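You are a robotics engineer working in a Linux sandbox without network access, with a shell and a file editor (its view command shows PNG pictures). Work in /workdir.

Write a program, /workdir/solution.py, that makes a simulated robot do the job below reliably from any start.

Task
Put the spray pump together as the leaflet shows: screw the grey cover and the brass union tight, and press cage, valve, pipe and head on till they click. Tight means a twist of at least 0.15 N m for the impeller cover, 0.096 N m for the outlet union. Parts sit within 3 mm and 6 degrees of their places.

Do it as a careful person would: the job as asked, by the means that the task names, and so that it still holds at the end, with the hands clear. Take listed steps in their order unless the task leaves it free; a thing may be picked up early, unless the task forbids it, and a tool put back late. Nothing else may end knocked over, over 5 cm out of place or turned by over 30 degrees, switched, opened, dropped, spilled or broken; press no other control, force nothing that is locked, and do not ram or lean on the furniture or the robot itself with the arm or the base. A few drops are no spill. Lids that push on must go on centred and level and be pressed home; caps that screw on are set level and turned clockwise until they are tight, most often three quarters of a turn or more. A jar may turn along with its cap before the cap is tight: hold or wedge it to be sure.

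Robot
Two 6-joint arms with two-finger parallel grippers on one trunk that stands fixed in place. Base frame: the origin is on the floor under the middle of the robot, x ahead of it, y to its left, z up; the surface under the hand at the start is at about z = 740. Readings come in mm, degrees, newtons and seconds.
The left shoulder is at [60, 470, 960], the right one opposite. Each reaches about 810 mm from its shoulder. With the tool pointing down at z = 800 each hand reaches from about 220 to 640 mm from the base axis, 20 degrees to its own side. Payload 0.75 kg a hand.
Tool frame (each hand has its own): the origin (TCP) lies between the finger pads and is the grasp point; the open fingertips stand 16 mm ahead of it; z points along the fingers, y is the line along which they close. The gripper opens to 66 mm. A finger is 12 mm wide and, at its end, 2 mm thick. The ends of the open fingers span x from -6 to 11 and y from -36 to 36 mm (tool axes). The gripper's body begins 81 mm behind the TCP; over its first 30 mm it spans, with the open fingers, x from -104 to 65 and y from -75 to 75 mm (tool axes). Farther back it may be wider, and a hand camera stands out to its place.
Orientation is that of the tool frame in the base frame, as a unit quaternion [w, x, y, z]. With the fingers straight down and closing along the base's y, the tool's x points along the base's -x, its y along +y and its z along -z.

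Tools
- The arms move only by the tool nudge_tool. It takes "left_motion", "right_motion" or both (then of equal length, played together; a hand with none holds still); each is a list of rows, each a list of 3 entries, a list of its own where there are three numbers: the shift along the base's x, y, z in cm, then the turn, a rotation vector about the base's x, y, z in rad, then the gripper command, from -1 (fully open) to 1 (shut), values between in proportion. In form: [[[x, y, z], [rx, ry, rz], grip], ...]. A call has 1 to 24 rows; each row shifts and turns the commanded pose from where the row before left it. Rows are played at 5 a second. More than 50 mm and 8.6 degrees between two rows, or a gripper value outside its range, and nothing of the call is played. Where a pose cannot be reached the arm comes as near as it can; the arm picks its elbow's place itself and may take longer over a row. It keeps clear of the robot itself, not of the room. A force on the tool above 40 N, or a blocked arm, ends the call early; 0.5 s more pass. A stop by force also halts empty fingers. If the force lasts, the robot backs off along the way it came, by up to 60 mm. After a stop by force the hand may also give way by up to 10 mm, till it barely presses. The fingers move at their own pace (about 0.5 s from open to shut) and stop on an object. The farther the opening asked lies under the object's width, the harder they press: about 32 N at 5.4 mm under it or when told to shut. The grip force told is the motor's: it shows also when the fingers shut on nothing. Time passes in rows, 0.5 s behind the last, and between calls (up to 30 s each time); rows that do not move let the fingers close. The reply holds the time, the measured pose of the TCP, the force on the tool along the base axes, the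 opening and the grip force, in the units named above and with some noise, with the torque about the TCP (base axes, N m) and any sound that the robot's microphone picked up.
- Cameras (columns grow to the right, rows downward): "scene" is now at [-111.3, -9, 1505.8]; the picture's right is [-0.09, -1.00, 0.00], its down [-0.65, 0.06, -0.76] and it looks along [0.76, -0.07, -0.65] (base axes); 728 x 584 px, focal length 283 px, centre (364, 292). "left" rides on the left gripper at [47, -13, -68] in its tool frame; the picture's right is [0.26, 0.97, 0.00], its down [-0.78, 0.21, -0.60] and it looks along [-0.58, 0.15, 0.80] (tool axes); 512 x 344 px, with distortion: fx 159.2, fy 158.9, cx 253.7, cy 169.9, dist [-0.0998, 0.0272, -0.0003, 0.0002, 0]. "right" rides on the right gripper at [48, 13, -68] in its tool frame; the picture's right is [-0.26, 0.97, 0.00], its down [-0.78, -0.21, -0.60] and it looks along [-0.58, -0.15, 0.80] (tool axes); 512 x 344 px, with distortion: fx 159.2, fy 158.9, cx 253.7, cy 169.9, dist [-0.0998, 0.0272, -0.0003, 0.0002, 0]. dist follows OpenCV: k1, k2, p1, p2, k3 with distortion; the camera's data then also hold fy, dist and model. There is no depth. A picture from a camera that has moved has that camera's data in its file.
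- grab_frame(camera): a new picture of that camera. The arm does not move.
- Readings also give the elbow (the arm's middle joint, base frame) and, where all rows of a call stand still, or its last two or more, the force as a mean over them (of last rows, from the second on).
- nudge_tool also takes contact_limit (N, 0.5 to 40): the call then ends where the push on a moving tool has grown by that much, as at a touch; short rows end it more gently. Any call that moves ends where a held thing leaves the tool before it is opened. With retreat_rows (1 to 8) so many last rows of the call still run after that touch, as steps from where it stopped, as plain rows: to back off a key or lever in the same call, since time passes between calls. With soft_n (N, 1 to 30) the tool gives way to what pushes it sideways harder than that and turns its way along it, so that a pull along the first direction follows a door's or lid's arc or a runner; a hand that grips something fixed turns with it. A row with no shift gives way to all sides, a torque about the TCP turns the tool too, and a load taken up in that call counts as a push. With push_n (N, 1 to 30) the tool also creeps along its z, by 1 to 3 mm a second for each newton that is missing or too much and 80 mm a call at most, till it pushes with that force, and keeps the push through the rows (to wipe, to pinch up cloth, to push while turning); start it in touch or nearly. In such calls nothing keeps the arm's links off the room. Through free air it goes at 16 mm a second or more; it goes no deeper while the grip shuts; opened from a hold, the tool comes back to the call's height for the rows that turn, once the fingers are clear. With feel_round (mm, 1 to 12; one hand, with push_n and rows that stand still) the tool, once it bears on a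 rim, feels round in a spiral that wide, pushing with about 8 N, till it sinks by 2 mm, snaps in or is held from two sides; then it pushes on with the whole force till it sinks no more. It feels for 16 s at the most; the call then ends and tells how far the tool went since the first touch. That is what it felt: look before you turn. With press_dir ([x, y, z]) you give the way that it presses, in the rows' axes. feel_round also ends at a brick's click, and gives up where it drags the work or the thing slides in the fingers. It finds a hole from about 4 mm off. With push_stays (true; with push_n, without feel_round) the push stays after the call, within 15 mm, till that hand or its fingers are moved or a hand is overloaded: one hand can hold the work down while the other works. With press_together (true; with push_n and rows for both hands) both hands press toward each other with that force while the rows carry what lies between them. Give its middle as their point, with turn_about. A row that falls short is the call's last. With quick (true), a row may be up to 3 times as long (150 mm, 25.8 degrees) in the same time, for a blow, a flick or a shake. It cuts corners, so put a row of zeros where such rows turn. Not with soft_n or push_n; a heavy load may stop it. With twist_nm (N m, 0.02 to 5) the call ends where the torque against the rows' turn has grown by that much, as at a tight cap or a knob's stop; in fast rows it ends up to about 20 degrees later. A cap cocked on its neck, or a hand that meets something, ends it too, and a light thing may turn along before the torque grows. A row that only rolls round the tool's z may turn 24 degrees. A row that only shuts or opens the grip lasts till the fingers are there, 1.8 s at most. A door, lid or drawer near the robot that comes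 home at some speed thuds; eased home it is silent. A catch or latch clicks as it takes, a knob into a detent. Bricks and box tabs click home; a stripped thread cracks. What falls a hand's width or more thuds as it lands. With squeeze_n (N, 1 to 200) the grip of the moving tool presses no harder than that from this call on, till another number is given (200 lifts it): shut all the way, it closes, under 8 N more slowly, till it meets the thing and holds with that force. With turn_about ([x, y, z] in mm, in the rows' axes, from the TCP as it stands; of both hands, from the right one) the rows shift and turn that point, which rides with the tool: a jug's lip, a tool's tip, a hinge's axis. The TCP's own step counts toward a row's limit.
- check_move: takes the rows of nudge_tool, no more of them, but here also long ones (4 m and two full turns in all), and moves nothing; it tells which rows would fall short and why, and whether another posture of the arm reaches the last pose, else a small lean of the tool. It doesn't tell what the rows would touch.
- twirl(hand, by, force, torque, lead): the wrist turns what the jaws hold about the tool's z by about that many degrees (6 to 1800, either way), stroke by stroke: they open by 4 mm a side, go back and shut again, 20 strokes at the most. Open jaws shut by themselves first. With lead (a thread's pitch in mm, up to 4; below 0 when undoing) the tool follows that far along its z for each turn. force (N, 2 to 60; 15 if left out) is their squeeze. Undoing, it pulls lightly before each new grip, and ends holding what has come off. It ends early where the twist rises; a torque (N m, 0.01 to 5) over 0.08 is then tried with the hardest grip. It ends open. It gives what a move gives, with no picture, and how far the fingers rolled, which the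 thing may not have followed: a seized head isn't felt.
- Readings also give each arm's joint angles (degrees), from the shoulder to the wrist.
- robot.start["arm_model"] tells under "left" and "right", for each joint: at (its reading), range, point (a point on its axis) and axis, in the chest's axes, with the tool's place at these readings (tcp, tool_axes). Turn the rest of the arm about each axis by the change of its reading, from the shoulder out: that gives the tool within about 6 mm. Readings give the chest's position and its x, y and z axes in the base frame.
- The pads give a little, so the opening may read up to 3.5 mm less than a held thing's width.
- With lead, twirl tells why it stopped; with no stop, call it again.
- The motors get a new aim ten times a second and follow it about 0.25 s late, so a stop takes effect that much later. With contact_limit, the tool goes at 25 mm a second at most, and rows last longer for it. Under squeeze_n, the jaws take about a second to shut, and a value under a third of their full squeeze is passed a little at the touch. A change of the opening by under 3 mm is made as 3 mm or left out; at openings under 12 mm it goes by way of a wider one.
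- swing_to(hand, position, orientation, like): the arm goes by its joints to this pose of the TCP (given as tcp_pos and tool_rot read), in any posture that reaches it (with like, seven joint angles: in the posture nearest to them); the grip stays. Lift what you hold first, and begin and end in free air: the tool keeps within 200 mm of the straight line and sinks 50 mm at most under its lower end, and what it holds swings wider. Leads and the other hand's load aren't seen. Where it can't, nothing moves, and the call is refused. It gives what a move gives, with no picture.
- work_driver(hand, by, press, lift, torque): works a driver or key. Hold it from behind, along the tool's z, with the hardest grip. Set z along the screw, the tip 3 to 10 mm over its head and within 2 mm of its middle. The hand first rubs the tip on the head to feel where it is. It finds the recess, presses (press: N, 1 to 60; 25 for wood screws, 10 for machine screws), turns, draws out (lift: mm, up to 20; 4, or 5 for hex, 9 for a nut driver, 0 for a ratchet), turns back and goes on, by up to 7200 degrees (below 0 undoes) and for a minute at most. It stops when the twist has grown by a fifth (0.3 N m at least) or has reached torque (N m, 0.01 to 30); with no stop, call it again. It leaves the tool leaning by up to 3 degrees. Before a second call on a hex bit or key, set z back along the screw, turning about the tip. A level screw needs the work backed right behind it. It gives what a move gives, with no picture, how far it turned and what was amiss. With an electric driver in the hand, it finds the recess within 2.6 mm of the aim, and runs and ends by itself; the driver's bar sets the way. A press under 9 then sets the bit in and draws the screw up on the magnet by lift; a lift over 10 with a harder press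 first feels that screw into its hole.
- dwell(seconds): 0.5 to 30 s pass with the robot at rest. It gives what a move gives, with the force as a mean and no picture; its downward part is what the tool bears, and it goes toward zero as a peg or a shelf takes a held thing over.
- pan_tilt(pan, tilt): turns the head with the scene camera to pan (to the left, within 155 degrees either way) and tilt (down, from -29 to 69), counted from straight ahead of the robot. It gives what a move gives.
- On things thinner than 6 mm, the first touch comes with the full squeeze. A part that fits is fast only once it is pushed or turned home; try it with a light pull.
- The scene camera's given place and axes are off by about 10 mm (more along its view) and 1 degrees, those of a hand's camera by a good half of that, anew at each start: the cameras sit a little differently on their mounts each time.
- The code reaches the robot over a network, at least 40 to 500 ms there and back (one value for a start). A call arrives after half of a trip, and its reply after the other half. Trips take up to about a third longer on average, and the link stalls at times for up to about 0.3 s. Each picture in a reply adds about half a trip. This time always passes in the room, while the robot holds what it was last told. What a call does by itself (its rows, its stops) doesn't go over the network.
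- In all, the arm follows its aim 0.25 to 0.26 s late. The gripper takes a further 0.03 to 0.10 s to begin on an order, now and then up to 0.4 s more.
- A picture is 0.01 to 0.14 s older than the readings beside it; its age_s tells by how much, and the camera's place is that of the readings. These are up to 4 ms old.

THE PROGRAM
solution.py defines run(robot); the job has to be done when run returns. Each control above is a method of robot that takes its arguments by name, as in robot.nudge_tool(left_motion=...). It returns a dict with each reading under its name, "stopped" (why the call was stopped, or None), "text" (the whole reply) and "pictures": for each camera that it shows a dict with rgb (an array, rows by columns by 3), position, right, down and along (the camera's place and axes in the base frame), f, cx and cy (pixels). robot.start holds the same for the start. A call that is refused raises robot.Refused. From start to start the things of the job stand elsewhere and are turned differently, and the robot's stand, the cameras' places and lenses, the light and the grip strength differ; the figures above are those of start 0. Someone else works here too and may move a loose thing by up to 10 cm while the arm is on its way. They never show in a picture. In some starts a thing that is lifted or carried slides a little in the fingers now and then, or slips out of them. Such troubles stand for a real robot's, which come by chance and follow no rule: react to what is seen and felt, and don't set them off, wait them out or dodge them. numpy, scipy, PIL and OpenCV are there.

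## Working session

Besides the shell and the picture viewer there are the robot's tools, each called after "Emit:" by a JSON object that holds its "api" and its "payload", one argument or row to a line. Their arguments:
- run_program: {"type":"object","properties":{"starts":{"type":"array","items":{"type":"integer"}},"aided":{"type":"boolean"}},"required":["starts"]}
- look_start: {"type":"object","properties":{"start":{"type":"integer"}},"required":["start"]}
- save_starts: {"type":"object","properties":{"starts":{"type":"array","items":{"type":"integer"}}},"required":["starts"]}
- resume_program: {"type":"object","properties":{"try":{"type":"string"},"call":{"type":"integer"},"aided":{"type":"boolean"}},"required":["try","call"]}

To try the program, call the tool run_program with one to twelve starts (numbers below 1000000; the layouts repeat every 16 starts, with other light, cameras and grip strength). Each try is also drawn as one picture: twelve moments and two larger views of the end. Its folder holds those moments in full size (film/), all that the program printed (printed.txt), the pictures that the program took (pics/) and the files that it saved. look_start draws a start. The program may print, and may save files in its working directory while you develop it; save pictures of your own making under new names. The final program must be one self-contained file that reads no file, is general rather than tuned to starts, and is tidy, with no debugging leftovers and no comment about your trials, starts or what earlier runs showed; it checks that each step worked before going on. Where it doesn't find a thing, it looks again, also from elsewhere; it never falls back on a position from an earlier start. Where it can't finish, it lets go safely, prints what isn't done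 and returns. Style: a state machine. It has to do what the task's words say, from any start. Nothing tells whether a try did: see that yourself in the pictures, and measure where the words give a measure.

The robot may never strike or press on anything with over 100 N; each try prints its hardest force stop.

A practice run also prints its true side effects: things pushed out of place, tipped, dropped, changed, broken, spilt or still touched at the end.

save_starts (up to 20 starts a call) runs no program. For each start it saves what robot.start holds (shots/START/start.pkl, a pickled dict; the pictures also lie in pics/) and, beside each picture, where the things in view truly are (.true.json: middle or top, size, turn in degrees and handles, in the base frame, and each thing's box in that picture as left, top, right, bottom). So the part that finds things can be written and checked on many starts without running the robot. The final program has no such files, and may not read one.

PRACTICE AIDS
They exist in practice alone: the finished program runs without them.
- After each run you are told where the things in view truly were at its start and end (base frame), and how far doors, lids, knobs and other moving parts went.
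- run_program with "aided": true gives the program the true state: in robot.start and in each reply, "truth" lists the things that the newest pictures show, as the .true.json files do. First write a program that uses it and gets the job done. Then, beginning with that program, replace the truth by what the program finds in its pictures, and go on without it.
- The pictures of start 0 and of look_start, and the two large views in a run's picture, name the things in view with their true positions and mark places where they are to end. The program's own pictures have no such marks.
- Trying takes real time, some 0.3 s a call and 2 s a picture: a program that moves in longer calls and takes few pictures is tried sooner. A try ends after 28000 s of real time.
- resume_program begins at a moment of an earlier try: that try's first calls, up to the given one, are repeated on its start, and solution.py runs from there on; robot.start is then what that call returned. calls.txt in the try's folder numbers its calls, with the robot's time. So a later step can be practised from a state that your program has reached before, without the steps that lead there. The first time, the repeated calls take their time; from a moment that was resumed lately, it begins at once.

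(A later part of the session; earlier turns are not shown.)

```bash
cd /workdir && ls -la . src dev runs
```

```text
.:
total 40
drwxr-xr-x  8 agent agent 4096 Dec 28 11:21 .
drwxr-xr-x 22 root  root  4096 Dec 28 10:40 ..
drwxr-xr-x  3 agent agent 4096 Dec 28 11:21 dev
drwxr-xr-x  2 agent agent 4096 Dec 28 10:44 pics
drwxr-xr-x 11 agent agent 4096 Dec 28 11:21 runs
drwxr-xr-x 18 agent agent 4096 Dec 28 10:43 shots
-rw-r--r--  1 agent agent 1199 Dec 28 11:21 solution.py
drwxr-xr-x  2 agent agent 4096 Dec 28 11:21 src
drwxr-xr-x  3 agent agent 4096 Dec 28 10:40 start0

dev:
total 892
drwxr-xr-x 3 agent agent   4096 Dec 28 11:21 .
drwxr-xr-x 8 agent agent   4096 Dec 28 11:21 ..
drwxr-xr-x 2 agent agent   4096 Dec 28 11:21 __pycache__
-rw-r--r-- 1 agent agent    221 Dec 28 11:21 build.py
-rw-r--r-- 1 agent agent 128097 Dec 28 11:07 cams.pkl
-rw-r--r-- 1 agent agent 128132 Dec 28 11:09 cams2.pkl
-rw-r--r-- 1 agent agent 135900 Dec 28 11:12 cams3.pkl
-rw-r--r-- 1 agent agent 136296 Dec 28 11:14 cams4.pkl
-rw-r--r-- 1 agent agent 136356 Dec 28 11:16 cams5_0.001.pkl
-rw-r--r-- 1 agent agent 136355 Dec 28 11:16 cams5_1.pkl
-rw-r--r-- 1 agent agent   1847 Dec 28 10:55 crops.py
-rw-r--r-- 1 agent agent   5010 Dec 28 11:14 dims.py
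-rw-r--r-- 1 agent agent   9192 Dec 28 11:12 eng.py
-rw-r--r-- 1 agent agent   3036 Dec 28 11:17 fing.py
-rw-r--r-- 1 agent agent   2542 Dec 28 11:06 fitcam.py
-rw-r--r-- 1 agent agent   2916 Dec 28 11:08 kin.py
-rw-r--r-- 1 agent agent   4566 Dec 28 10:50 lib0.py
-rw-r--r-- 1 agent agent    798 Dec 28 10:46 mont.py
-rw-r--r-- 1 agent agent   1129 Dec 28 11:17 mounts.pkl
-rw-r--r-- 1 agent agent    744 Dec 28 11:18 plot.py
-rw-r--r-- 1 agent agent   1330 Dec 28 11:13 refit.py
-rw-r--r-- 1 agent agent   9798 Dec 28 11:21 sol.py
-rw-r--r-- 1 agent agent    512 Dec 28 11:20 t.py

runs:
total 44
drwxr-xr-x 11 agent agent 4096 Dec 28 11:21 .
drwxr-xr-x  8 agent agent 4096 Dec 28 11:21 ..
drwxr-xr-x  3 agent agent 4096 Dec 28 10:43 002_start1
drwxr-xr-x  4 agent agent 4096 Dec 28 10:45 003_start3
drwxr-xr-x  4 agent agent 4096 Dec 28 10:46 004_start3
drwxr-xr-x  4 agent agent 4096 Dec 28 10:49 005_start5
drwxr-xr-x  4 agent agent 4096 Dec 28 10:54 006_start3
drwxr-xr-x  4 agent agent 4096 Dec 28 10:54 006_start4
drwxr-xr-x  4 agent agent 4096 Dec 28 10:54 006_start8
drwxr-xr-x  4 agent agent 4096 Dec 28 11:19 007_start3
drwxr-xr-x  4 agent agent 4096 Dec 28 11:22 008_start3

src:
total 20
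drwxr-xr-x 2 agent agent 4096 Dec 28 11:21 .
drwxr-xr-x 8 agent agent 4096 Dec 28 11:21 ..
-rw-r--r-- 1 agent agent 2234 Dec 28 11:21 a_base.py
-rw-r--r-- 1 agent agent 7565 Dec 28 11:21 b_arm.py
```

```bash
cd /workdir && cat src/a_base.py src/b_arm.py && cat solution.py
```

```text
"""Assembles the spray pump as its leaflet shows, with two arms and their hand cameras.

Lengths are in mm and angles in degrees unless said otherwise. A pose is a 4 x 4 matrix.
"""
import math

import cv2
import numpy as np
from scipy.optimize import least_squares
from scipy.spatial.transform import Rotation

TABLE = 740.0
UP = np.array([0.0, 0.0, 1.0])


# ------------------------------------------------------------------ geometry

def unit(v):
    v = np.asarray(v, float)
    return v / (np.linalg.norm(v, axis=-1, keepdims=True) + 1e-12)


def norm(v):
    return float(np.linalg.norm(v))


def rot_y(angle):
    c, s = math.cos(math.radians(angle)), math.sin(math.radians(angle))
    return np.array([[c, 0, s], [0, 1, 0], [-s, 0, c]])


def rot_z(angle):
    c, s = math.cos(math.radians(angle)), math.sin(math.radians(angle))
    return np.array([[c, -s, 0], [s, c, 0], [0, 0, 1]])


def from_rotvec(v):
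    return cv2.Rodrigues(np.array(v, float))[0]


def to_rotvec(R):
    return Rotation.from_matrix(R).as_rotvec()


def pose(R=np.eye(3), p=(0, 0, 0)):
    T = np.eye(4)
    T[:3, :3], T[:3, 3] = R, p
    return T


def inverse(T):
    return pose(T[:3, :3].T, -T[:3, :3].T @ T[:3, 3])


def apply(T, points):
    return np.asarray(points, float) @ T[:3, :3].T + T[:3, 3]


def shifted(T, by):
    return pose(T[:3, :3], T[:3, 3] + by)


def from_twist(x):
    """The pose of a shift (mm) and a rotation vector (rad)."""
    return pose(from_rotvec(x[3:]), x[:3])


def to_twist(T):
    return np.r_[T[:3, 3], to_rotvec(T[:3, :3])]


def angle_between(a, b):
    return math.degrees(math.acos(np.clip(unit(a) @ unit(b), -1, 1)))


def heading_of(v):
    return math.degrees(math.atan2(v[1], v[0]))


def wrap(angle):
    return (angle + 180) % 360 - 180


def turn_onto(a, b):
    """The least rotation that takes direction a to direction b."""
    axis = np.cross(a, b)
    if norm(axis) < 1e-9:
        axis = np.cross(a, [0.6, 0.8, 0.1])
    return from_rotvec(unit(axis) * math.radians(angle_between(a, b)))


def tool_axes(heading, lean=0.0, roll=0.0):
    """Fingers down, leaning towards the heading; without roll the hand camera is behind them."""
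    return rot_z(heading) @ rot_y(180 - lean) @ rot_z(roll)


# ------------------------------------------------------------------ arms

UPPER_ARM, FOREARM, HAND, ELBOW_CRANK = 305.9, 300.0, 199.7, 11.31
JOINT_LOW = np.array([-170, -60, 20, -165, 8, -170.0])
JOINT_HIGH = np.array([170, 68, 165, 165, 122, 170.0])
FULL_GAP = 66.0
CAMERA_PLACE = np.array([47.5, 12.7, -67.8])
CAMERA_AXES = np.array([[-0.256, 0.9667, 0.0], [-0.7754, -0.205, -0.5972], [-0.5773, -0.153, 0.802]]).T


class Trouble(Exception):
    """A step did not go as it should; the state machine decides what follows."""


class Arm:
    """One arm. Its joints read a little wrong (offset) and trail their aim by friction (slack)."""

    def __init__(self, robot, side, readings):
        self.robot, self.side, self.readings = robot, side, readings
        self.sign = 1 if side == "right" else -1
        self.shoulder = np.array(robot.start["arm_model"][side]["point"][1]) + robot.start["chest position"]
        mirror = np.diag([1, self.sign, 1])
        axes = Rotation.from_matrix(mirror @ CAMERA_AXES @ np.diag([self.sign, 1, 1])).as_matrix()
        self.told_mount = pose(axes, mirror @ CAMERA_PLACE)
        self.mount = self.told_mount.copy()
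        self.offset = np.zeros(6)
        self.slack = np.array([0.35, 0.8, 0.6, 0.2, 0.2, 0.2])
        self.stiffness = np.array([1.4, 1.4, 1.4, 0.2, 0.2, 0.2])
        self.lead = np.zeros(6)
        self.opening = FULL_GAP

    # kinematics

    def chain(self, q):
        """The elbow's place, the forearm's frame at the wrist and the tool's pose."""
        base = rot_z(q[0])
        elbow = self.shoulder + (base @ rot_y(q[1] + ELBOW_CRANK))[:, 2] * UPPER_ARM
        fore = base @ rot_y(q[1] + q[2])
        wrist = elbow + fore[:, 2] * FOREARM
        R = fore @ rot_z(q[3]) @ rot_y(q[4]) @ rot_z(q[5])
        return elbow, pose(fore, wrist), pose(R, wrist + R[:, 2] * HAND)

    def forward(self, q):
        return self.chain(q)[2]

    def solve(self, T):
        """The joint angles for a tool pose, or None beyond the arm's length."""
        w = T[:3, 3] - T[:3, 2] * HAND - self.shoulder
        d = norm(w)
        if not 60 < d < UPPER_ARM + FOREARM - 0.01:
            return None
        bend = math.degrees(math.acos((d * d - UPPER_ARM ** 2 - FOREARM ** 2) / (2 * UPPER_ARM * FOREARM)))
        rise = math.degrees(math.acos(w[2] / d) - math.acos((d * d + UPPER_ARM ** 2 - FOREARM ** 2) / (2 * d * UPPER_ARM)))
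        M = (rot_z(heading_of(w)) @ rot_y(rise + bend)).T @ T[:3, :3]
        return np.array([heading_of(w), rise - ELBOW_CRANK, bend + ELBOW_CRANK, heading_of(M[:, 2]),
                         angle_between(M[:, 2], UP), heading_of([-M[2, 0], M[2, 1]])])

    def joints_for(self, T, margin=0.0):
        """The joint angles for a tool pose if they lie within the joints' ranges, else None."""
        q = self.solve(T)
        if q is not None and (JOINT_LOW + margin <= q - self.offset).all() and (q - self.offset <= JOINT_HIGH - margin).all():
            return q
        return None

    def jacobian(self, q):
        """Tool shift (m) and turn (rad) for each radian of each joint, in the base frame."""
        T = self.forward(q)
        columns = []
        for step in np.eye(6) * 0.01:
            U = self.forward(q + step)
            columns.append(np.r_[(U[:3, 3] - T[:3, 3]) / 1000, to_rotvec(U[:3, :3] @ T[:3, :3].T)])
        return np.array(columns).T / math.radians(0.01)

    def bearing(self, p):
        return heading_of(np.asarray(p)[:2] - self.shoulder[:2])

    # readings

    def read(self, name):
        return self.readings[f"{self.side}_{name}"]

    @property
    def q(self):
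        w, x, y, z = self.read("tool_rot")
        q = self.solve(pose(Rotation.from_quat([x, y, z, w]).as_matrix(), self.read("tcp_pos")))
        coarse = np.delete(self.read("joint angles"), 2) * [self.sign, 1, 1, self.sign, 1, self.sign]
        return (coarse if q is None or np.abs(q - coarse).max() > 3 else q) + self.offset

    @property
    def pose(self):
        return self.forward(self.q)

    @property
    def gap(self):
        return self.read("finger_gap")

    # motion

    def play(self, aims, **options):
        """Sends joint aims as rows and returns why they were stopped, if they were."""
        aim = self.q + self.lead
        for first in range(0, len(aims), 24):
            chunk = aims[first:first + 24]
            before = self.q
            poses = [self.forward(q - self.offset) for q in [aim, *chunk]]
            grip = 1 - 2 * self.opening / FULL_GAP
            rows = [[((b[:3, 3] - a[:3, 3]) / 10).tolist(), to_rotvec(b[:3, :3] @ a[:3, :3].T).tolist(), grip]
                    for a, b in zip(poses, poses[1:])]
            reply = self.robot.nudge_tool(**{f"{self.side}_motion": rows}, **options)
            self.readings.update(reply)
            aim = chunk[-1]
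            self.lead = aim - self.q
            if reply["stopped"]:
                self.lead = np.clip(self.lead, -self.slack, self.slack)
                return reply["stopped"]
        return None

    def follow(self, path, free=True, **options):
        """Goes through joint angles, each aimed ahead by the slack that friction leaves."""
        start, lead, aims = self.q, self.lead, []
        way = np.zeros(6)
        for a, b in zip([start, *path], path):
            moving = (np.abs(b - a) > 0.03 / len(path)) & (np.abs(np.array(path) - start).max(0) > 0.04)
            way = np.where(moving, np.sign(b - a), way)
            lead = np.where(moving, way * self.slack, lead)
            aims.append(b + lead)
        stopped = self.play(aims, **options)
        if free and not stopped:
            slid = way * (self.q - start) > 0.15
            self.lead = np.where(slid, way * self.slack, np.clip(self.lead, -1.3 * self.slack, 1.3 * self.slack))
        return stopped

    def line_path(self, T, step=20.0, turn=5.0, start=None):
        start = self.pose if start is None else start
        shift, spin = T[:3, 3] - start[:3, 3], to_rotvec(T[:3, :3] @ start[:3, :3].T)
        n = max(1, math.ceil(norm(shift) / step), math.ceil(math.degrees(norm(spin)) / turn))
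        path = [self.joints_for(pose(from_rotvec(spin * t) @ start[:3, :3], start[:3, 3] + shift * t), margin=-4)
                for t in np.arange(1, n + 1) / n]
        if any(q is None for q in path):
            raise Trouble("a pose is out of reach")
        return path

    def joint_path(self, q, start=None, step=30.0, turn=6.0):
        start = self.q if start is None else start
        probes = [self.forward(start + (q - start) * t) for t in np.linspace(0, 1, 9)]
        moves = np.array([to_twist(inverse(a) @ b) for a, b in zip(probes, probes[1:])])
        rows = max(np.linalg.norm(moves[:, :3], axis=1).max() / step, np.degrees(np.linalg.norm(moves[:, 3:], axis=1).max()) / turn)
        n = max(1, math.ceil(8 * rows))
        return [start + (q - start) * t for t in np.arange(1, n + 1) / n]

    def line(self, T, step=20.0, turn=5.0, **options):
        return self.follow(self.line_path(T, step, turn), **options)

    def settle(self, T, within=0.6, tries=4):
        """Corrects the tool's pose in free air until the readings agree with it."""
        for _ in range(tries):
            error = to_twist(inverse(T) @ self.pose)
            if norm(error[:3]) < within and math.degrees(norm(error[3:])) < 0.8:
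                break
            self.line(T)

    def open_to(self, opening, rows=2, **options):
        self.opening = min(max(opening, 0.0), FULL_GAP)
        return self.play([self.q + self.lead] * rows, **options)

import sys,pickle; sys.path.insert(0,'/workdir/dev')
from sol import *
np.set_printoptions(precision=2,suppress=True,linewidth=200)
def run(robot):
    rd=dict(robot.start); a=Arm(robot,'right',rd); rng=np.random.default_rng(0)
    T=pose(tool_axes(40),[360,-60,850]); a.follow(a.joint_path(a.solve(T))); print(a.pose[:3,3]-T[:3,3]); a.settle(T); print(a.pose[:3,3]-T[:3,3])
    for k in range(8):
        U=shifted(T,rng.normal(size=3)*[3,3,3]); o=[]
        for i in range(3): a.line(U); o.append(a.pose[:3,3]-U[:3,3])
        print(*o)
    a.settle(T); a.open_to(0); rec=[]
    for k in range(1,60):
        z=850-10*k if k<9 else 770-3*(k-8)
        U=shifted(T,[0,0,z-850])
        if k<9: s=a.line(U,step=4); qa=a.q+a.lead; q0=a.q
        else: s=a.play([qa+a.solve(U)-q0]*2)
        W=np.r_[rd['right_wrist_force'],rd['right_moment']]; tau=a.jacobian(a.q).T@W
        rec.append((a.lead,tau))
        if k<9 or k%3==0: print(z,(a.pose[:3,3]-U[:3,3]),W,a.lead,tau,s)
        if s or W[2]>30: break
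    pickle.dump(rec,open('rec.pkl','wb'))
    A=np.array([r[0] for r in rec]); B=np.array([r[1] for r in rec]); print([np.polyfit(A[:,j],B[:,j],1).round(3) for j in range(6)])
    a.play([qa]*5)
```

```bash
cd /workdir && cat dev/eng.py dev/fitcam.py dev/kin.py dev/mont.py dev/fing.py
```

```text
import numpy as np, cv2, math, pickle
from lib0 import *
def T_(R,p):
    T=np.eye(4); T[:3,:3]=R; T[:3,3]=p; return T
def inv(T): return T_(T[:3,:3].T,-T[:3,:3].T@T[:3,3])
def app(T,P): return P@T[:3,:3].T+T[:3,3]
def tw(x): return T_(cv2.Rodrigues(np.array(x[3:6],float))[0],x[:3])
def untw(T): return np.r_[T[:3,3],lg(T[:3,:3])]
class Solid:
    def __init__(s,prof,x=0,y=0,hx=0,hy=0,n=None,lite=False):
        s.prof=np.array(prof,float); s.c=np.array([x,y,0.]); s.h=np.array([hx,hy])
        s.z0,s.z1,s.r=s.prof[:,1].min(),s.prof[:,1].max(),s.prof[:,0].max()
        if not lite:
            pr=np.vstack([s.prof*[1,1]]); g=np.zeros((int((s.z1-s.z0)*4)+9,int(s.r*4)+9),np.uint8)
            pr[pr[:,0]==0,0]=-2
            cv2.fillPoly(g,[np.round((pr-[0,s.z0-1])*4).astype(np.int32)],1)
            s.grid=cv2.erode(g,np.ones((3,3),np.uint8))>0
    def inside(s,P):
        d=np.maximum(np.abs(P[...,:2]-s.c[:2])-s.h,0); r=np.hypot(d[...,0],d[...,1])
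        i=np.clip((P[...,2]-s.z0+1)*4+.5,0,s.grid.shape[0]-1).astype(int); j=np.minimum(r*4+.5,s.grid.shape[1]-1).astype(int)
        return s.grid[i,j]
    def ring(s,n):
        a=(np.arange(n)+.5)*2*np.pi/n; N=np.c_[np.cos(a),np.sin(a),0*a]; C=np.sign(N)*[*s.h,0]
        if s.h.any():
            t=np.linspace(-.9,.9,12)[:,None]
            for k in (0,1):
                for sg in (-1,1):
                    e=np.eye(3)[k]*sg; N=np.vstack([N,e+0*t]); C=np.vstack([C,e*s.h[k]+t*np.eye(3)[1-k]*s.h[1-k]])
        return C+s.c,N
    def edges(s,eye):
        "points, tangents, outward dirs, weights (0: not an edge from here)"
        pr=s.prof; d=np.roll(pr,-1,0)-pr; d/=np.linalg.norm(d,axis=1)[:,None]+1e-9; nr=np.c_[d[:,1],-d[:,0]]
        out=[]; Z=np.array([0,0,1.])
        for k,(r,z) in enumerate(pr):
            if r==0: continue
            C,N=s.ring(16 if r<8 else 24 if r<13 else 44); P=C+N*r+Z*z; V=eye-P; V/=np.linalg.norm(V,axis=1)[:,None]
            vr=(V*N).sum(1); a=nr[k-1,0]*vr+nr[k-1,1]*V[:,2]; b=nr[k,0]*vr+nr[k,1]*V[:,2]
            turn=d[k-1,0]*d[k,1]-d[k-1,1]*d[k,0]
            w=np.where((a*b<0)&(turn>0),1.,np.where((np.minimum(a,b)>.15)&(abs(turn)>.8),.4,0))
            m=nr[k-1]+nr[k]
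            out.append((P,np.cross(Z,N),N*m[0]+Z*m[1],w))
        cores=[np.array([i,j,0])*[*s.h,0] for i in (-1,1) for j in (-1,1)] if s.h.any() else [np.zeros(3)]
        for k in range(len(pr)):
            (r0,z0),(r1,z1)=pr[k],pr[(k+1)%len(pr)]
            if z1-z0<2.5 or r0==0: continue
            t=np.linspace(.12,.88,max(2,int((z1-z0)/2.5)))[:,None] if not hasattr(s,'fix') else np.linspace(.12,.88,6)[:,None]
            for c in cores:
                e=eye-c-s.c; D=math.hypot(e[0],e[1])+1e-9; cs=(r0-nr[k,1]/nr[k,0]*(e[2]-z0))/D
                for sg in (-1,1):
                    a=math.atan2(e[1],e[0])+sg*math.acos(np.clip(cs,-1,1)); N=np.array([math.cos(a),math.sin(a),0])
                    ok=abs(cs)<1 and (N*c>=0).all(); A=c+s.c+N*r0+Z*z0; B=c+s.c+N*r1+Z*z1
                    out.append((A+t*(B-A),(B-A)/np.linalg.norm(B-A)+0*t,N+0*t,np.full(len(t),float(ok))))
        return [np.concatenate(x) for x in zip(*out)]
STEPS=np.r_[.7,1.4,np.arange(2.2,30,1.3),np.arange(31,130,3.)]
def hidden(solids,P,eye,steps=STEPS):
    V=eye-P; V/=np.linalg.norm(V,axis=1)[:,None]; Q=P[:,None]+V[:,None]*steps[:,None]
    return np.any([s.inside(Q).any(1) for s in solids],0)
class View:
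    def __init__(s,pic,mask=None):
        s.rgb=pic['rgb']; s.f=np.array([pic['f'],pic.get('fy',pic['f'])]); s.c=np.array([pic['cx'],pic['cy']]); s.k=pic.get('dist',np.zeros(5))
        C=np.array([pic['right'],pic['down'],pic['along']]).T; u,_,vt=np.linalg.svd(C); s.T0=T_(u@vt,pic['position']); s.T=s.T0.copy()
        L=np.log(cv2.GaussianBlur(s.rgb.astype(np.float32),(0,0),.7)+18)
        y=np.sqrt(cv2.GaussianBlur(s.rgb.astype(np.float32),(0,0),.7).mean(2)+18)/5.5
        s.F=np.dstack([y,1.5*(L[...,0]-L[...,1]),1.5*(L[...,2]-L[...,1])]).astype(np.float32)
        s.free=np.ones(s.rgb.shape[:2],np.float32) if mask is None else (~mask).astype(np.float32)
        s.free[:2]=0; s.free[-2:]=0; s.free[:,:2]=0; s.free[:,-2:]=0
    def px(s,Y):
        z=np.maximum(Y[...,2],1e-3); x,y=Y[...,0]/z,Y[...,1]/z; r=np.minimum(x*x+y*y,9); k1,k2,p1,p2,_=s.k; g=1+k1*r+k2*r*r
        return np.stack([x*g+2*p1*x*y+p2*(r+2*x*x),y*g+p1*(r+2*y*y)+2*p2*x*y],-1)*s.f+s.c
    def dpx(s,Y):
        u=s.px(Y); return u,np.stack([(s.px(Y+e*.01)-u)/.01 for e in np.eye(3)],-1)
    def at(s,img,uv):
        sh=uv.shape[:-1]; m=np.clip(uv,-9,2000).reshape(-1,sh[-1],2).astype(np.float32)
        return cv2.remap(img,m,None,cv2.INTER_LINEAR).reshape(*sh,*img.shape[2:])
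def visible(v,M,solids,others=()):
    "M object->camera. returns index of usable edge points, P, uv, normal, J, w"
    eye=inv(M)[:3,3]; P,Tn,O,w=[np.concatenate(x) for x in zip(*[s.edges(eye) for s in solids])]
    Y=app(M,P); i=np.nonzero((w>0)&(Y[:,2]>12))[0]
    if len(i): i=i[v.at(v.free,v.px(Y[i])[None])[0]>.99]
    if len(i): i=i[~hidden(solids,P[i],eye)]
    for Mo,so in others:
        if len(i):
            Io=inv(Mo); Q=app(Io,Y[i]); e=Io[:3,3]; V=e-Q; V/=np.linalg.norm(V,axis=1)[:,None]
            t=((np.array([0,0,25])-Q)*V).sum(1); near=(np.linalg.norm(Q+V*t[:,None]-[0,0,25],axis=1)<80)&(t>-80)
            if near.any():
                S=np.maximum(t[near,None]+np.arange(-70,70,2.5),.7); QQ=Q[near,None]+V[near,None]*S[...,None]
                h=np.zeros(len(i),bool); h[near]=np.any([s.inside(QQ).any(1) for s in so],0); i=i[~h]
    if not len(i): return None
    uv,J=v.dpx(Y[i]); t=np.einsum('nij,nj->ni',J,Tn[i]@M[:3,:3].T); n=np.c_[t[:,1],-t[:,0]]; n/=np.linalg.norm(n,axis=1)[:,None]+1e-9
    o=np.einsum('nij,nj->ni',J,O[i]@M[:3,:3].T); n*=np.where((o*n).sum(1)<0,-1,1)[:,None]
    return dict(i=i,P=P[i],Y=Y[i],uv=uv,n=n,g=np.einsum('ni,nij->nj',n,J),w=w[i])
def strength(v,uv,n,S):
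    Q=uv[:,None]+n[:,None]*S[:,None]; t=np.c_[-n[:,1],n[:,0]][:,None]
    G=sum(v.at(v.F,Q+n[:,None]*.6+t*k)-v.at(v.F,Q-n[:,None]*.6+t*k) for k in (-1,0,1))/3
    return np.linalg.norm(G,axis=2)*(v.at(v.free,Q)>.99)
def match(v,E,reach):
    S=np.arange(-reach-1,reach+1.01,.5); G=strength(v,E['uv'],E['n'],S)
    pk=(G[:,1:-1]>G[:,:-2])&(G[:,1:-1]>=G[:,2:]); sc=pk*np.minimum(G[:,1:-1],.35)**.7*np.exp(-.5*(S[1:-1]/(.6*reach))**2)
    k=sc.argmax(1)+1; r=np.arange(len(k)); a,b,c=G[r,k-1],G[r,k],G[r,k+1]
    off=S[k]+.25*(a-c)/np.minimum(a-2*b+c,-1e-6); q=np.clip((b-.025)/.08,0,1)*(sc.max(1)>0)*((a>0)&(c>0))
    return np.where(q>0,off,0),q
def draw(v,Es,scale=2,col=(0,255,0)):
    im=cv2.resize((255*(v.rgb[:,:,::-1]/255.)**.7).astype(np.uint8),None,fx=scale,fy=scale,interpolation=cv2.INTER_CUBIC)
    for E in Es:
        if E is None: continue
        for u,w in zip(E['uv'],E['w']): cv2.circle(im,tuple(np.round((u+.5)*scale-.5).astype(int)),1,col if w>.9 else (255,0,255),-1)
    return im
D0=dict(
 body=dict(pz0=4,pz1=10,pr=10,hx=-22,hh=30,hr=10,hz=53,nr=20,nb=16.5,ox=44,orr=12,oz=48,ob=6.5,dw=7,dz=42,nz=63),
 impeller=dict(r0=8,z0=22,r1=15,z1=24,z2=32,r2=4.5),
 seal=dict(r=25.5,b=20.8,h=3.5),blue=dict(r=21,b=9.3,h=14),white=dict(r=21,b=9.3,h=12),
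 cover=dict(r=26,z=12,r1=8.5,h=40),cage=dict(r=25,z=30),
 union=dict(r0=6,z0=10,r1=12.7,z1=23,r2=6),valve=dict(r=10.7,z=29,r1=5.3,b0=18,b1=22.5),
 pipe=dict(r=8.5,z=58,r1=4.7),head=dict(r0=8,z0=19,r1=19,z1=28))
def build(name,d,lite=False):
    g=type('d',(),d); S=lambda p,*a:Solid(p,*a,lite=lite)
    if name=='body':
        return [S([(0,g.pz0),(g.pr,g.pz0),(g.pr,g.pz1),(0,g.pz1)],0,0,64-g.pr,36-g.pr),
                S([(0,6.5),(g.hr,6.5),(g.hr,g.hz),(0,g.hz)],g.hx,0,g.hh-g.hr,g.hh-g.hr),
                S([(g.nb,g.hz-3),(g.nr,g.hz-3),(g.nr,g.nz),(g.nb,g.nz)],g.hx),
                S([(g.ob,6.5),(g.orr,6.5),(g.orr,g.oz),(g.ob,g.oz)],g.ox),
                S([(0,6.5),(2,6.5),(2,g.dz),(0,g.dz)],20,0,14,g.dw-2)]
    if name=='impeller': return [S([(0,0),(g.r0,0),(g.r0,g.z0),(g.r1,g.z0),(g.r1,g.z1),(g.r2,g.z2),(g.r2,49),(g.r2-1,50),(0,50)])]
    if name in('seal','blue','white'): return [S([(g.b,0),(g.r,0),(g.r,g.h),(g.b,g.h)])]
    if name=='cover': return [S([(0,0),(g.r,0),(g.r,g.z),(g.r1,g.z),(g.r1,g.h-1.5),(g.r1-1.5,g.h),(0,g.h)])]
    if name=='cage': return [S([(0,0),(g.r,0),(g.r,g.z),(0,32)])]
    if name=='union': return [S([(0,0),(g.r0-1,0),(g.r0,1),(g.r0,g.z0),(g.r1,g.z0),(g.r1,g.z1),(g.r2,g.z1),(g.r2,32.5),(g.r2-1.2,34),(0,34)])]
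    if name=='valve': return [S([(0,0),(g.r,0),(g.r,g.z),(g.r1,g.z),(g.r1,38.5),(g.r1-1.2,40),(0,40)])]
    if name=='pipe': return [S([(0,0),(g.r,0),(g.r,g.z),(g.r1,g.z),(g.r1,66.8),(g.r1-1,68),(0,68)])]
    if name=='head': return [S([(0,0),(g.r0,0),(g.r0,g.z0),(g.r1,g.z0),(g.r1,g.z1),(g.r1-6,30),(0,30)])]
NAMES={'pump body':'body','impeller':'impeller','seal ring':'seal','coarse filter ring':'blue','fine filter ring':'white','impeller cover':'cover','filter cage':'cage','outlet union':'union','check valve':'valve','riser pipe':'pipe','spray head':'head'}
def true_poses(truth):
    out={}
    for t in truth:
        n=NAMES.get(t['name'])
        if n and t['tilt']==0: out[n]=T_(Rz(t['yaw'] if n=='body' else 0),[*t['centre'][:2],t['foot_top_z'][0]-(.3 if n=='seal' else 0)])
    return out
import sys; sys.path.insert(0,'/workdir/dev')
from eng import *; from mont import mont
def load(s):
    L=pickle.load(open(f'/workdir/runs/006_start{s}/log.pkl','rb')); O=true_poses(L[-1]['truth0']); out=[]
    for h in SH:
        E=[e for e in L if e['cam']==h and e['tag']!='gap']
        st=np.array([e['pic']['rgb'].mean(2) for e in E]); m=np.percentile(st,65,axis=0)<72; m[:95]=0
        m=cv2.dilate(cv2.morphologyEx(m.astype(np.uint8),cv2.MORPH_CLOSE,np.ones((9,9))),np.ones((9,9)))>0
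        for e in E:
            v=View(e['pic'],m); v.e=e; v.h=h; v.s=s; v.O=O; out.append(v)
    return out
def allE(v,SOL,occl=True):
    W=inv(v.T); M={n:W@T for n,T in v.O.items()}; out={}
    for n in M:
        if np.linalg.norm(M[n][:3,3])>420: continue
        E=visible(v,M[n],SOL[n],[(M[o],SOL[o]) for o in M if o!=n] if occl else [])
        if E is not None: out[n]=E
    return out
def cat(Es): return {k:np.concatenate([E[k] for E in Es.values()]) for k in ('Y','uv','n','g','w')}
def coarse(v,SOL):
    Es=allE(v,SOL,False)
    if not Es: return
    E=cat(Es); k=E['w']>.9; Y,n=E['Y'][k],E['n'][k]
    F=cv2.GaussianBlur(v.F,(0,0),1.3); gx,gy=cv2.Sobel(F,-1,1,0)/4,cv2.Sobel(F,-1,0,1)/4
    A=np.arange(-.13,.131,.012); RS=np.array([rv([a,b,c]) for a in A for b in A for c in (-.05,0,.05)])
    uv=v.px(np.einsum('rij,nj->rni',RS,Y)); G=np.linalg.norm(v.at(gx,uv)*n[:,:1]+v.at(gy,uv)*n[:,1:],axis=2)*v.at(v.free,uv)
    v.T=v.T@T_(RS[np.minimum(G,.2).sum(1).argmax()].T,[0,0,0])
def fitcam(v,SOL,reaches,prior=None):
    prior=v.T0 if prior is None else prior
    for reach in reaches:
        Es=allE(v,SOL,reach<4)
        if not Es: v.H=np.zeros((6,6)); v.q=0; v.n=0; return
        E=cat(Es); off,q=match(v,E,reach); J=np.c_[E['g'],np.cross(E['Y'],E['g'])]; x=np.zeros(6)
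        Pi=np.diag(1/np.array([15,15,15,.08,.08,.08])**2); x0=untw(inv(prior)@v.T)
        for it in range(5):
            r=off-J@x; w=q*E['w']/(1+(r/(.3*reach))**2)**2/ .7**2
            H=J.T@(J*w[:,None]); x=np.linalg.solve(H+Pi,J.T@(w*off)+Pi@x0)
        v.T=v.T@inv(tw(x))
    v.H=H; v.q=(q*E['w']*(abs(r)<.8)).sum()/E['w'].sum(); v.n=len(q)
if __name__=='__main__':
    SOL={n:build(n,d) for n,d in D0.items()}; V=[v for s in (3,4,8) for v in load(s)]
    for v in V: coarse(v,SOL); fitcam(v,SOL,(7,6,5,4,3,2.5,2,2))
    print(np.round([v.q for v in V],2))
    pickle.dump([(v.T,v.H,v.q,v.n) for v in V],open('/workdir/dev/cams.pkl','wb'))
    mont([draw(V[i],allE(V[i],SOL).values())[:400] for i in (0,7,42,48,49,54,90,127)],2,'/workdir/pics/m.png')
import sys; sys.path.insert(0,'/workdir/dev')
from fitcam import *
from scipy.optimize import least_squares
np.set_printoptions(precision=2,suppress=True,linewidth=200)
def chain(h,q):
    s=SG[h]; A=Rz(s*q[0]); e=SH[h]+A@Ry(q[1]+OFF)@[0,0,L1]; B=A@Ry(q[1]+q[3]); w=e+B@[0,0,L2]
    C=B@Rz(s*q[4]); R=C@Ry(q[5])@Rz(s*q[6])
    ax=np.array([[0,0,s],A[:,1],A[:,1],s*B[:,2],C[:,1],s*R[:,2]]); pt=np.array([SH[h],SH[h],e,w,w,w])
    return ax,pt,e,w,R
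def torques(h,q):
    ax,pt,e,w,R=chain(h,q); tcp=w+R[:,2]*L3
    masses=[(2,SH[h]+.7*(e-SH[h]),.79),(3,e+.35*(w-e),.32),(4,e+.85*(w-e),.41),(5,w+R[:,2]*45,.115),(6,tcp+R@[-15,0,-85],.6)]
    return np.array([sum(np.cross(c-pt[j],[0,0,-9.81*m])@ax[j] for k,c,m in masses if k>j)/1000 for j in range(6)])
J6=[0,1,3,4,5,6]
def prep(V):
    for h in SH:
        W=[v for v in V if v.h==h]; Ms=[inv(T_(q2R(v.e['read'][h+'_tool_rot']),v.e['read'][h+'_tcp_pos']))@v.T0 for v in W]
        M=T_(Rot.from_matrix([m[:3,:3] for m in Ms]).mean().as_matrix(),np.mean([m[:3,3] for m in Ms],0))
        for v in W:
            v.M=M; Tt=v.T0@inv(M); v.qr=ik(h,Tt[:3,3],Tt[:3,:3]); v.tau=torques(h,v.qr)
        yield h,M,np.std([untw(inv(M)@m) for m in Ms],0)
def predict(v,x):
    q=v.qr.copy(); q[J6]+=x[:6]+x[12:18]*v.tau+x[18:24]*np.tanh(v.tau/.05)
    p,R=fk(v.h,q); return T_(R,p)@v.M@tw(x[6:12]*[1,1,1,.01745,.01745,.01745])
SIG=np.r_[[3]*6,[5]*3,[1]*3,[.3,.3,.3,3,3,3],[1]*6]
def wh(v,fl=(1.,.006)):
    C=np.linalg.inv(v.H/6+np.diag([1e-4]*3+[1.]*3))+np.diag([fl[0]**2]*3+[fl[1]**2]*3); return np.linalg.inv(np.linalg.cholesky((C+C.T)/2))
def fitkin(W,x=None,qmin=.6):
    G=[v for v in W if v.q>qmin and v.n>40]; Ls=[wh(v) for v in G]
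    def f(x,c):
        r=np.array([L@untw(inv(v.T)@predict(v,x)) for v,L in zip(G,Ls)]); n=np.linalg.norm(r,axis=1,keepdims=True)
        return np.r_[(r*c*np.sqrt(np.log1p((n/c)**2))/(n+1e-9)).ravel(),x/SIG]
    x=np.zeros(len(SIG)) if x is None else x
    for c in (8,3): x=least_squares(f,x,args=(c,)).x
    return x,np.median(np.linalg.norm(f(x,1e3)[:-len(SIG)].reshape(-1,6),axis=1)),len(G)
if __name__=='__main__':
    SOL={n:build(n,d) for n,d in D0.items()}; V=[v for s in (3,4,8) for v in load(s)]
    for v,c in zip(V,pickle.load(open('/workdir/dev/cams.pkl','rb'))): v.T,v.H,v.q,v.n=c
    for a in prep(V): print(a[0],a[1][:3].round(4).tolist(),a[2])
    for s in (3,4,8):
        for h in SH:
            W=[v for v in V if v.s==s and v.h==h]; x=None
            for it in range(3):
                x,m,n=fitkin(W,x)
                for v in W:
                    old=(v.T,v.H,v.q,v.n); v.T=predict(v,x); fitcam(v,SOL,(5,4,3,2,2),v.T.copy())
                    if old[2]>v.q+.1: v.T,v.H,v.q,v.n=old
            print(s,h,n,'chi %.2f'%m,'q %.2f'%np.mean([v.q for v in W]),'off',x[:6],'mount',x[6:12],'\n      flex',x[12:18],'play',x[18:])
    pickle.dump([(v.T,v.H,v.q,v.n) for v in V],open('/workdir/dev/cams2.pkl','wb'))
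import sys, cv2, numpy as np
def mont(ims,cols,out,scale=1.0,gamma=1.0):
    ims=[cv2.resize(i,None,fx=scale,fy=scale,interpolation=cv2.INTER_CUBIC) if scale!=1 else i for i in ims]
    h=max(i.shape[0] for i in ims); w=max(i.shape[1] for i in ims); rows=-(-len(ims)//cols)
    M=np.zeros((rows*h,cols*w,3),np.uint8)
    for k,i in enumerate(ims): M[(k//cols)*h:(k//cols)*h+i.shape[0],(k%cols)*w:(k%cols)*w+i.shape[1]]=i
    if gamma!=1: M=(255*(M/255.)**gamma).astype(np.uint8)
    cv2.imwrite(out,M)
if __name__=='__main__':
    cols,scale,gamma=int(sys.argv[1]),float(sys.argv[2]),float(sys.argv[3])
    ims=[]
    for f in sys.argv[4:]:
        i=cv2.imread(f); cv2.putText(i,f.split('/')[-1][:-4],(3,12),0,0.4,(0,255,255),1); ims.append(i)
    mont(ims,cols,'/workdir/pics/m.png',scale,gamma)
import sys; sys.path.insert(0,'/workdir/dev')
from refit import *
V,D,OO,X=getall('cams5_1'); MN={v.h:v.M for v in V}; DG=np.array([1,1,1,.01745,.01745,.01745])
G=[]
for s in (3,4,8):
    for e in pickle.load(open(f'/workdir/runs/006_start{s}/log.pkl','rb')):
        if e['tag']=='gap': v=View(e['pic']); v.c=v.c-[.5,.6]; v.h=e['cam']; v.s=s; v.gap=e['read'][v.h+'_finger_gap']; G.append(v)
M0={k:MN[k[1]]@tw(X[k][6:12]*DG) for k in X}
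def fp(P,gap,sg): return np.c_[P[:,0],sg*(P[:,1]+gap/2),P[:,2]]
v=[g for g in G if g.s==8 and g.h=='right'][0]; W=inv(M0[8,'right'])
pts={'A':[(66,1,306,137),(66,-1,208,160),(40.1,1,286,141.5),(40.1,-1,225.5,155.5)],'B':[(66,1,307.5,150),(66,-1,213.5,170),(40.1,1,287,152),(40.1,-1,231,167)],
 'C':[(66,1,371,283),(66,-1,196.5,291),(40.1,1,336,283),(40.1,-1,219,291)],'D':[(66,1,412,163),(66,-1,125,218),(40.1,1,385,173),(40.1,-1,146,214)],
 'apex':[(66,1,430,232),(66,-1,111,250),(40.1,1,366,238),(40.1,-1,147,250)],'oapex':[(66,-1,63,265),(40.1,1,465,225),(40.1,-1,96,260)],
 'base':[(66,1,430,243),(66,-1,116,276),(40.1,1,366,251),(40.1,-1,151,274)],'obase':[(66,-1,70,280),(40.1,1,465,232),(40.1,-1,103,276)],
 'top':[(40.1,1,409,171),(40.1,-1,122,221),(66,-1,95,226)],'back':[(40.1,1,409,326),(40.1,-1,126,334),(66,-1,80,338)],'backx':[(40.1,1,365,340),(40.1,-1,203,341)],'knee':[(66,1,366,181),(66,-1,158,217),(40.1,1,330,189),(40.1,-1,181,215)]}
P0={}
for n,o in pts.items():
    r=least_squares(lambda p:np.concatenate([v.px(app(W,fp(p[None],g,sg)))[0]-[a,b] for g,sg,a,b in o]),[0,0,-20.]); P0[n]=r.x; print(n,r.x.round(1),abs(r.fun).max().round(1))
def pts_of(p):
    A,B,C,Dd,A2=p.reshape(-1,3); t=np.linspace(.06,.94,24)[:,None]; u=np.linspace(.25,.75,4)[:,None]
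    return np.vstack([B+t*(C-B),A2+t*(Dd-A2),A+u*(B-A)]),np.vstack([C-B+0*t,Dd-A2+0*t,B-A+0*u])
p0=np.r_[P0['A'],P0['B'],P0['C'],P0['D'],P0['A']+[0,1,0]]; p=p0.copy(); K=list(M0); xs=np.zeros((6,6))
def mount(k,x): return T_(Rz(x[0]),[0,0,0])@M0[k]@tw(np.r_[x[1:4],x[4:6]*.01745,0])
for reach in (8,6,4,3,2,2):
    ob=[]
    for g in G:
        W=inv(mount((g.s,g.h),xs[K.index((g.s,g.h))])); P,Tn=pts_of(p)
        for sg in (-1,1):
            Y=app(W,fp(P,g.gap,sg)); uv=g.px(Y); t=g.px(app(W,fp(P+Tn*.01,g.gap,sg)))-uv; n=np.c_[t[:,1],-t[:,0]]; n/=np.linalg.norm(n,axis=1)[:,None]
            off,q=match(g,dict(uv=uv,n=n),reach); ob.append((g,sg,uv+n*off[:,None],n,q))
    def f(z):
        P,_=pts_of(z[:15]); x=z[15:].reshape(6,6); Ws={k:inv(mount(k,x[i])) for i,k in enumerate(K)}
        return np.concatenate([((g.px(app(Ws[g.s,g.h],fp(P,g.gap,sg)))-e)*n).sum(1)*q for g,sg,e,n,q in ob]+[(z[:15]-p0)*.3,(x*[.5,1,1,1,4,4]).ravel()])
    r=least_squares(f,np.r_[p,xs.ravel()],loss='soft_l1',f_scale=.4,max_nfev=15); p,xs=r.x[:15],r.x[15:].reshape(6,6)
print(p.reshape(-1,3)); print(xs); print('med',np.median(abs(r.fun)),np.percentile(abs(r.fun),90))
pickle.dump({k:mount(k,xs[i]) for i,k in enumerate(K)},open('/workdir/dev/mounts.pkl','wb'))
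for i,k in enumerate(K): print(k,untw(inv(MN[k[1]])@mount(k,xs[i]))/DG)
```

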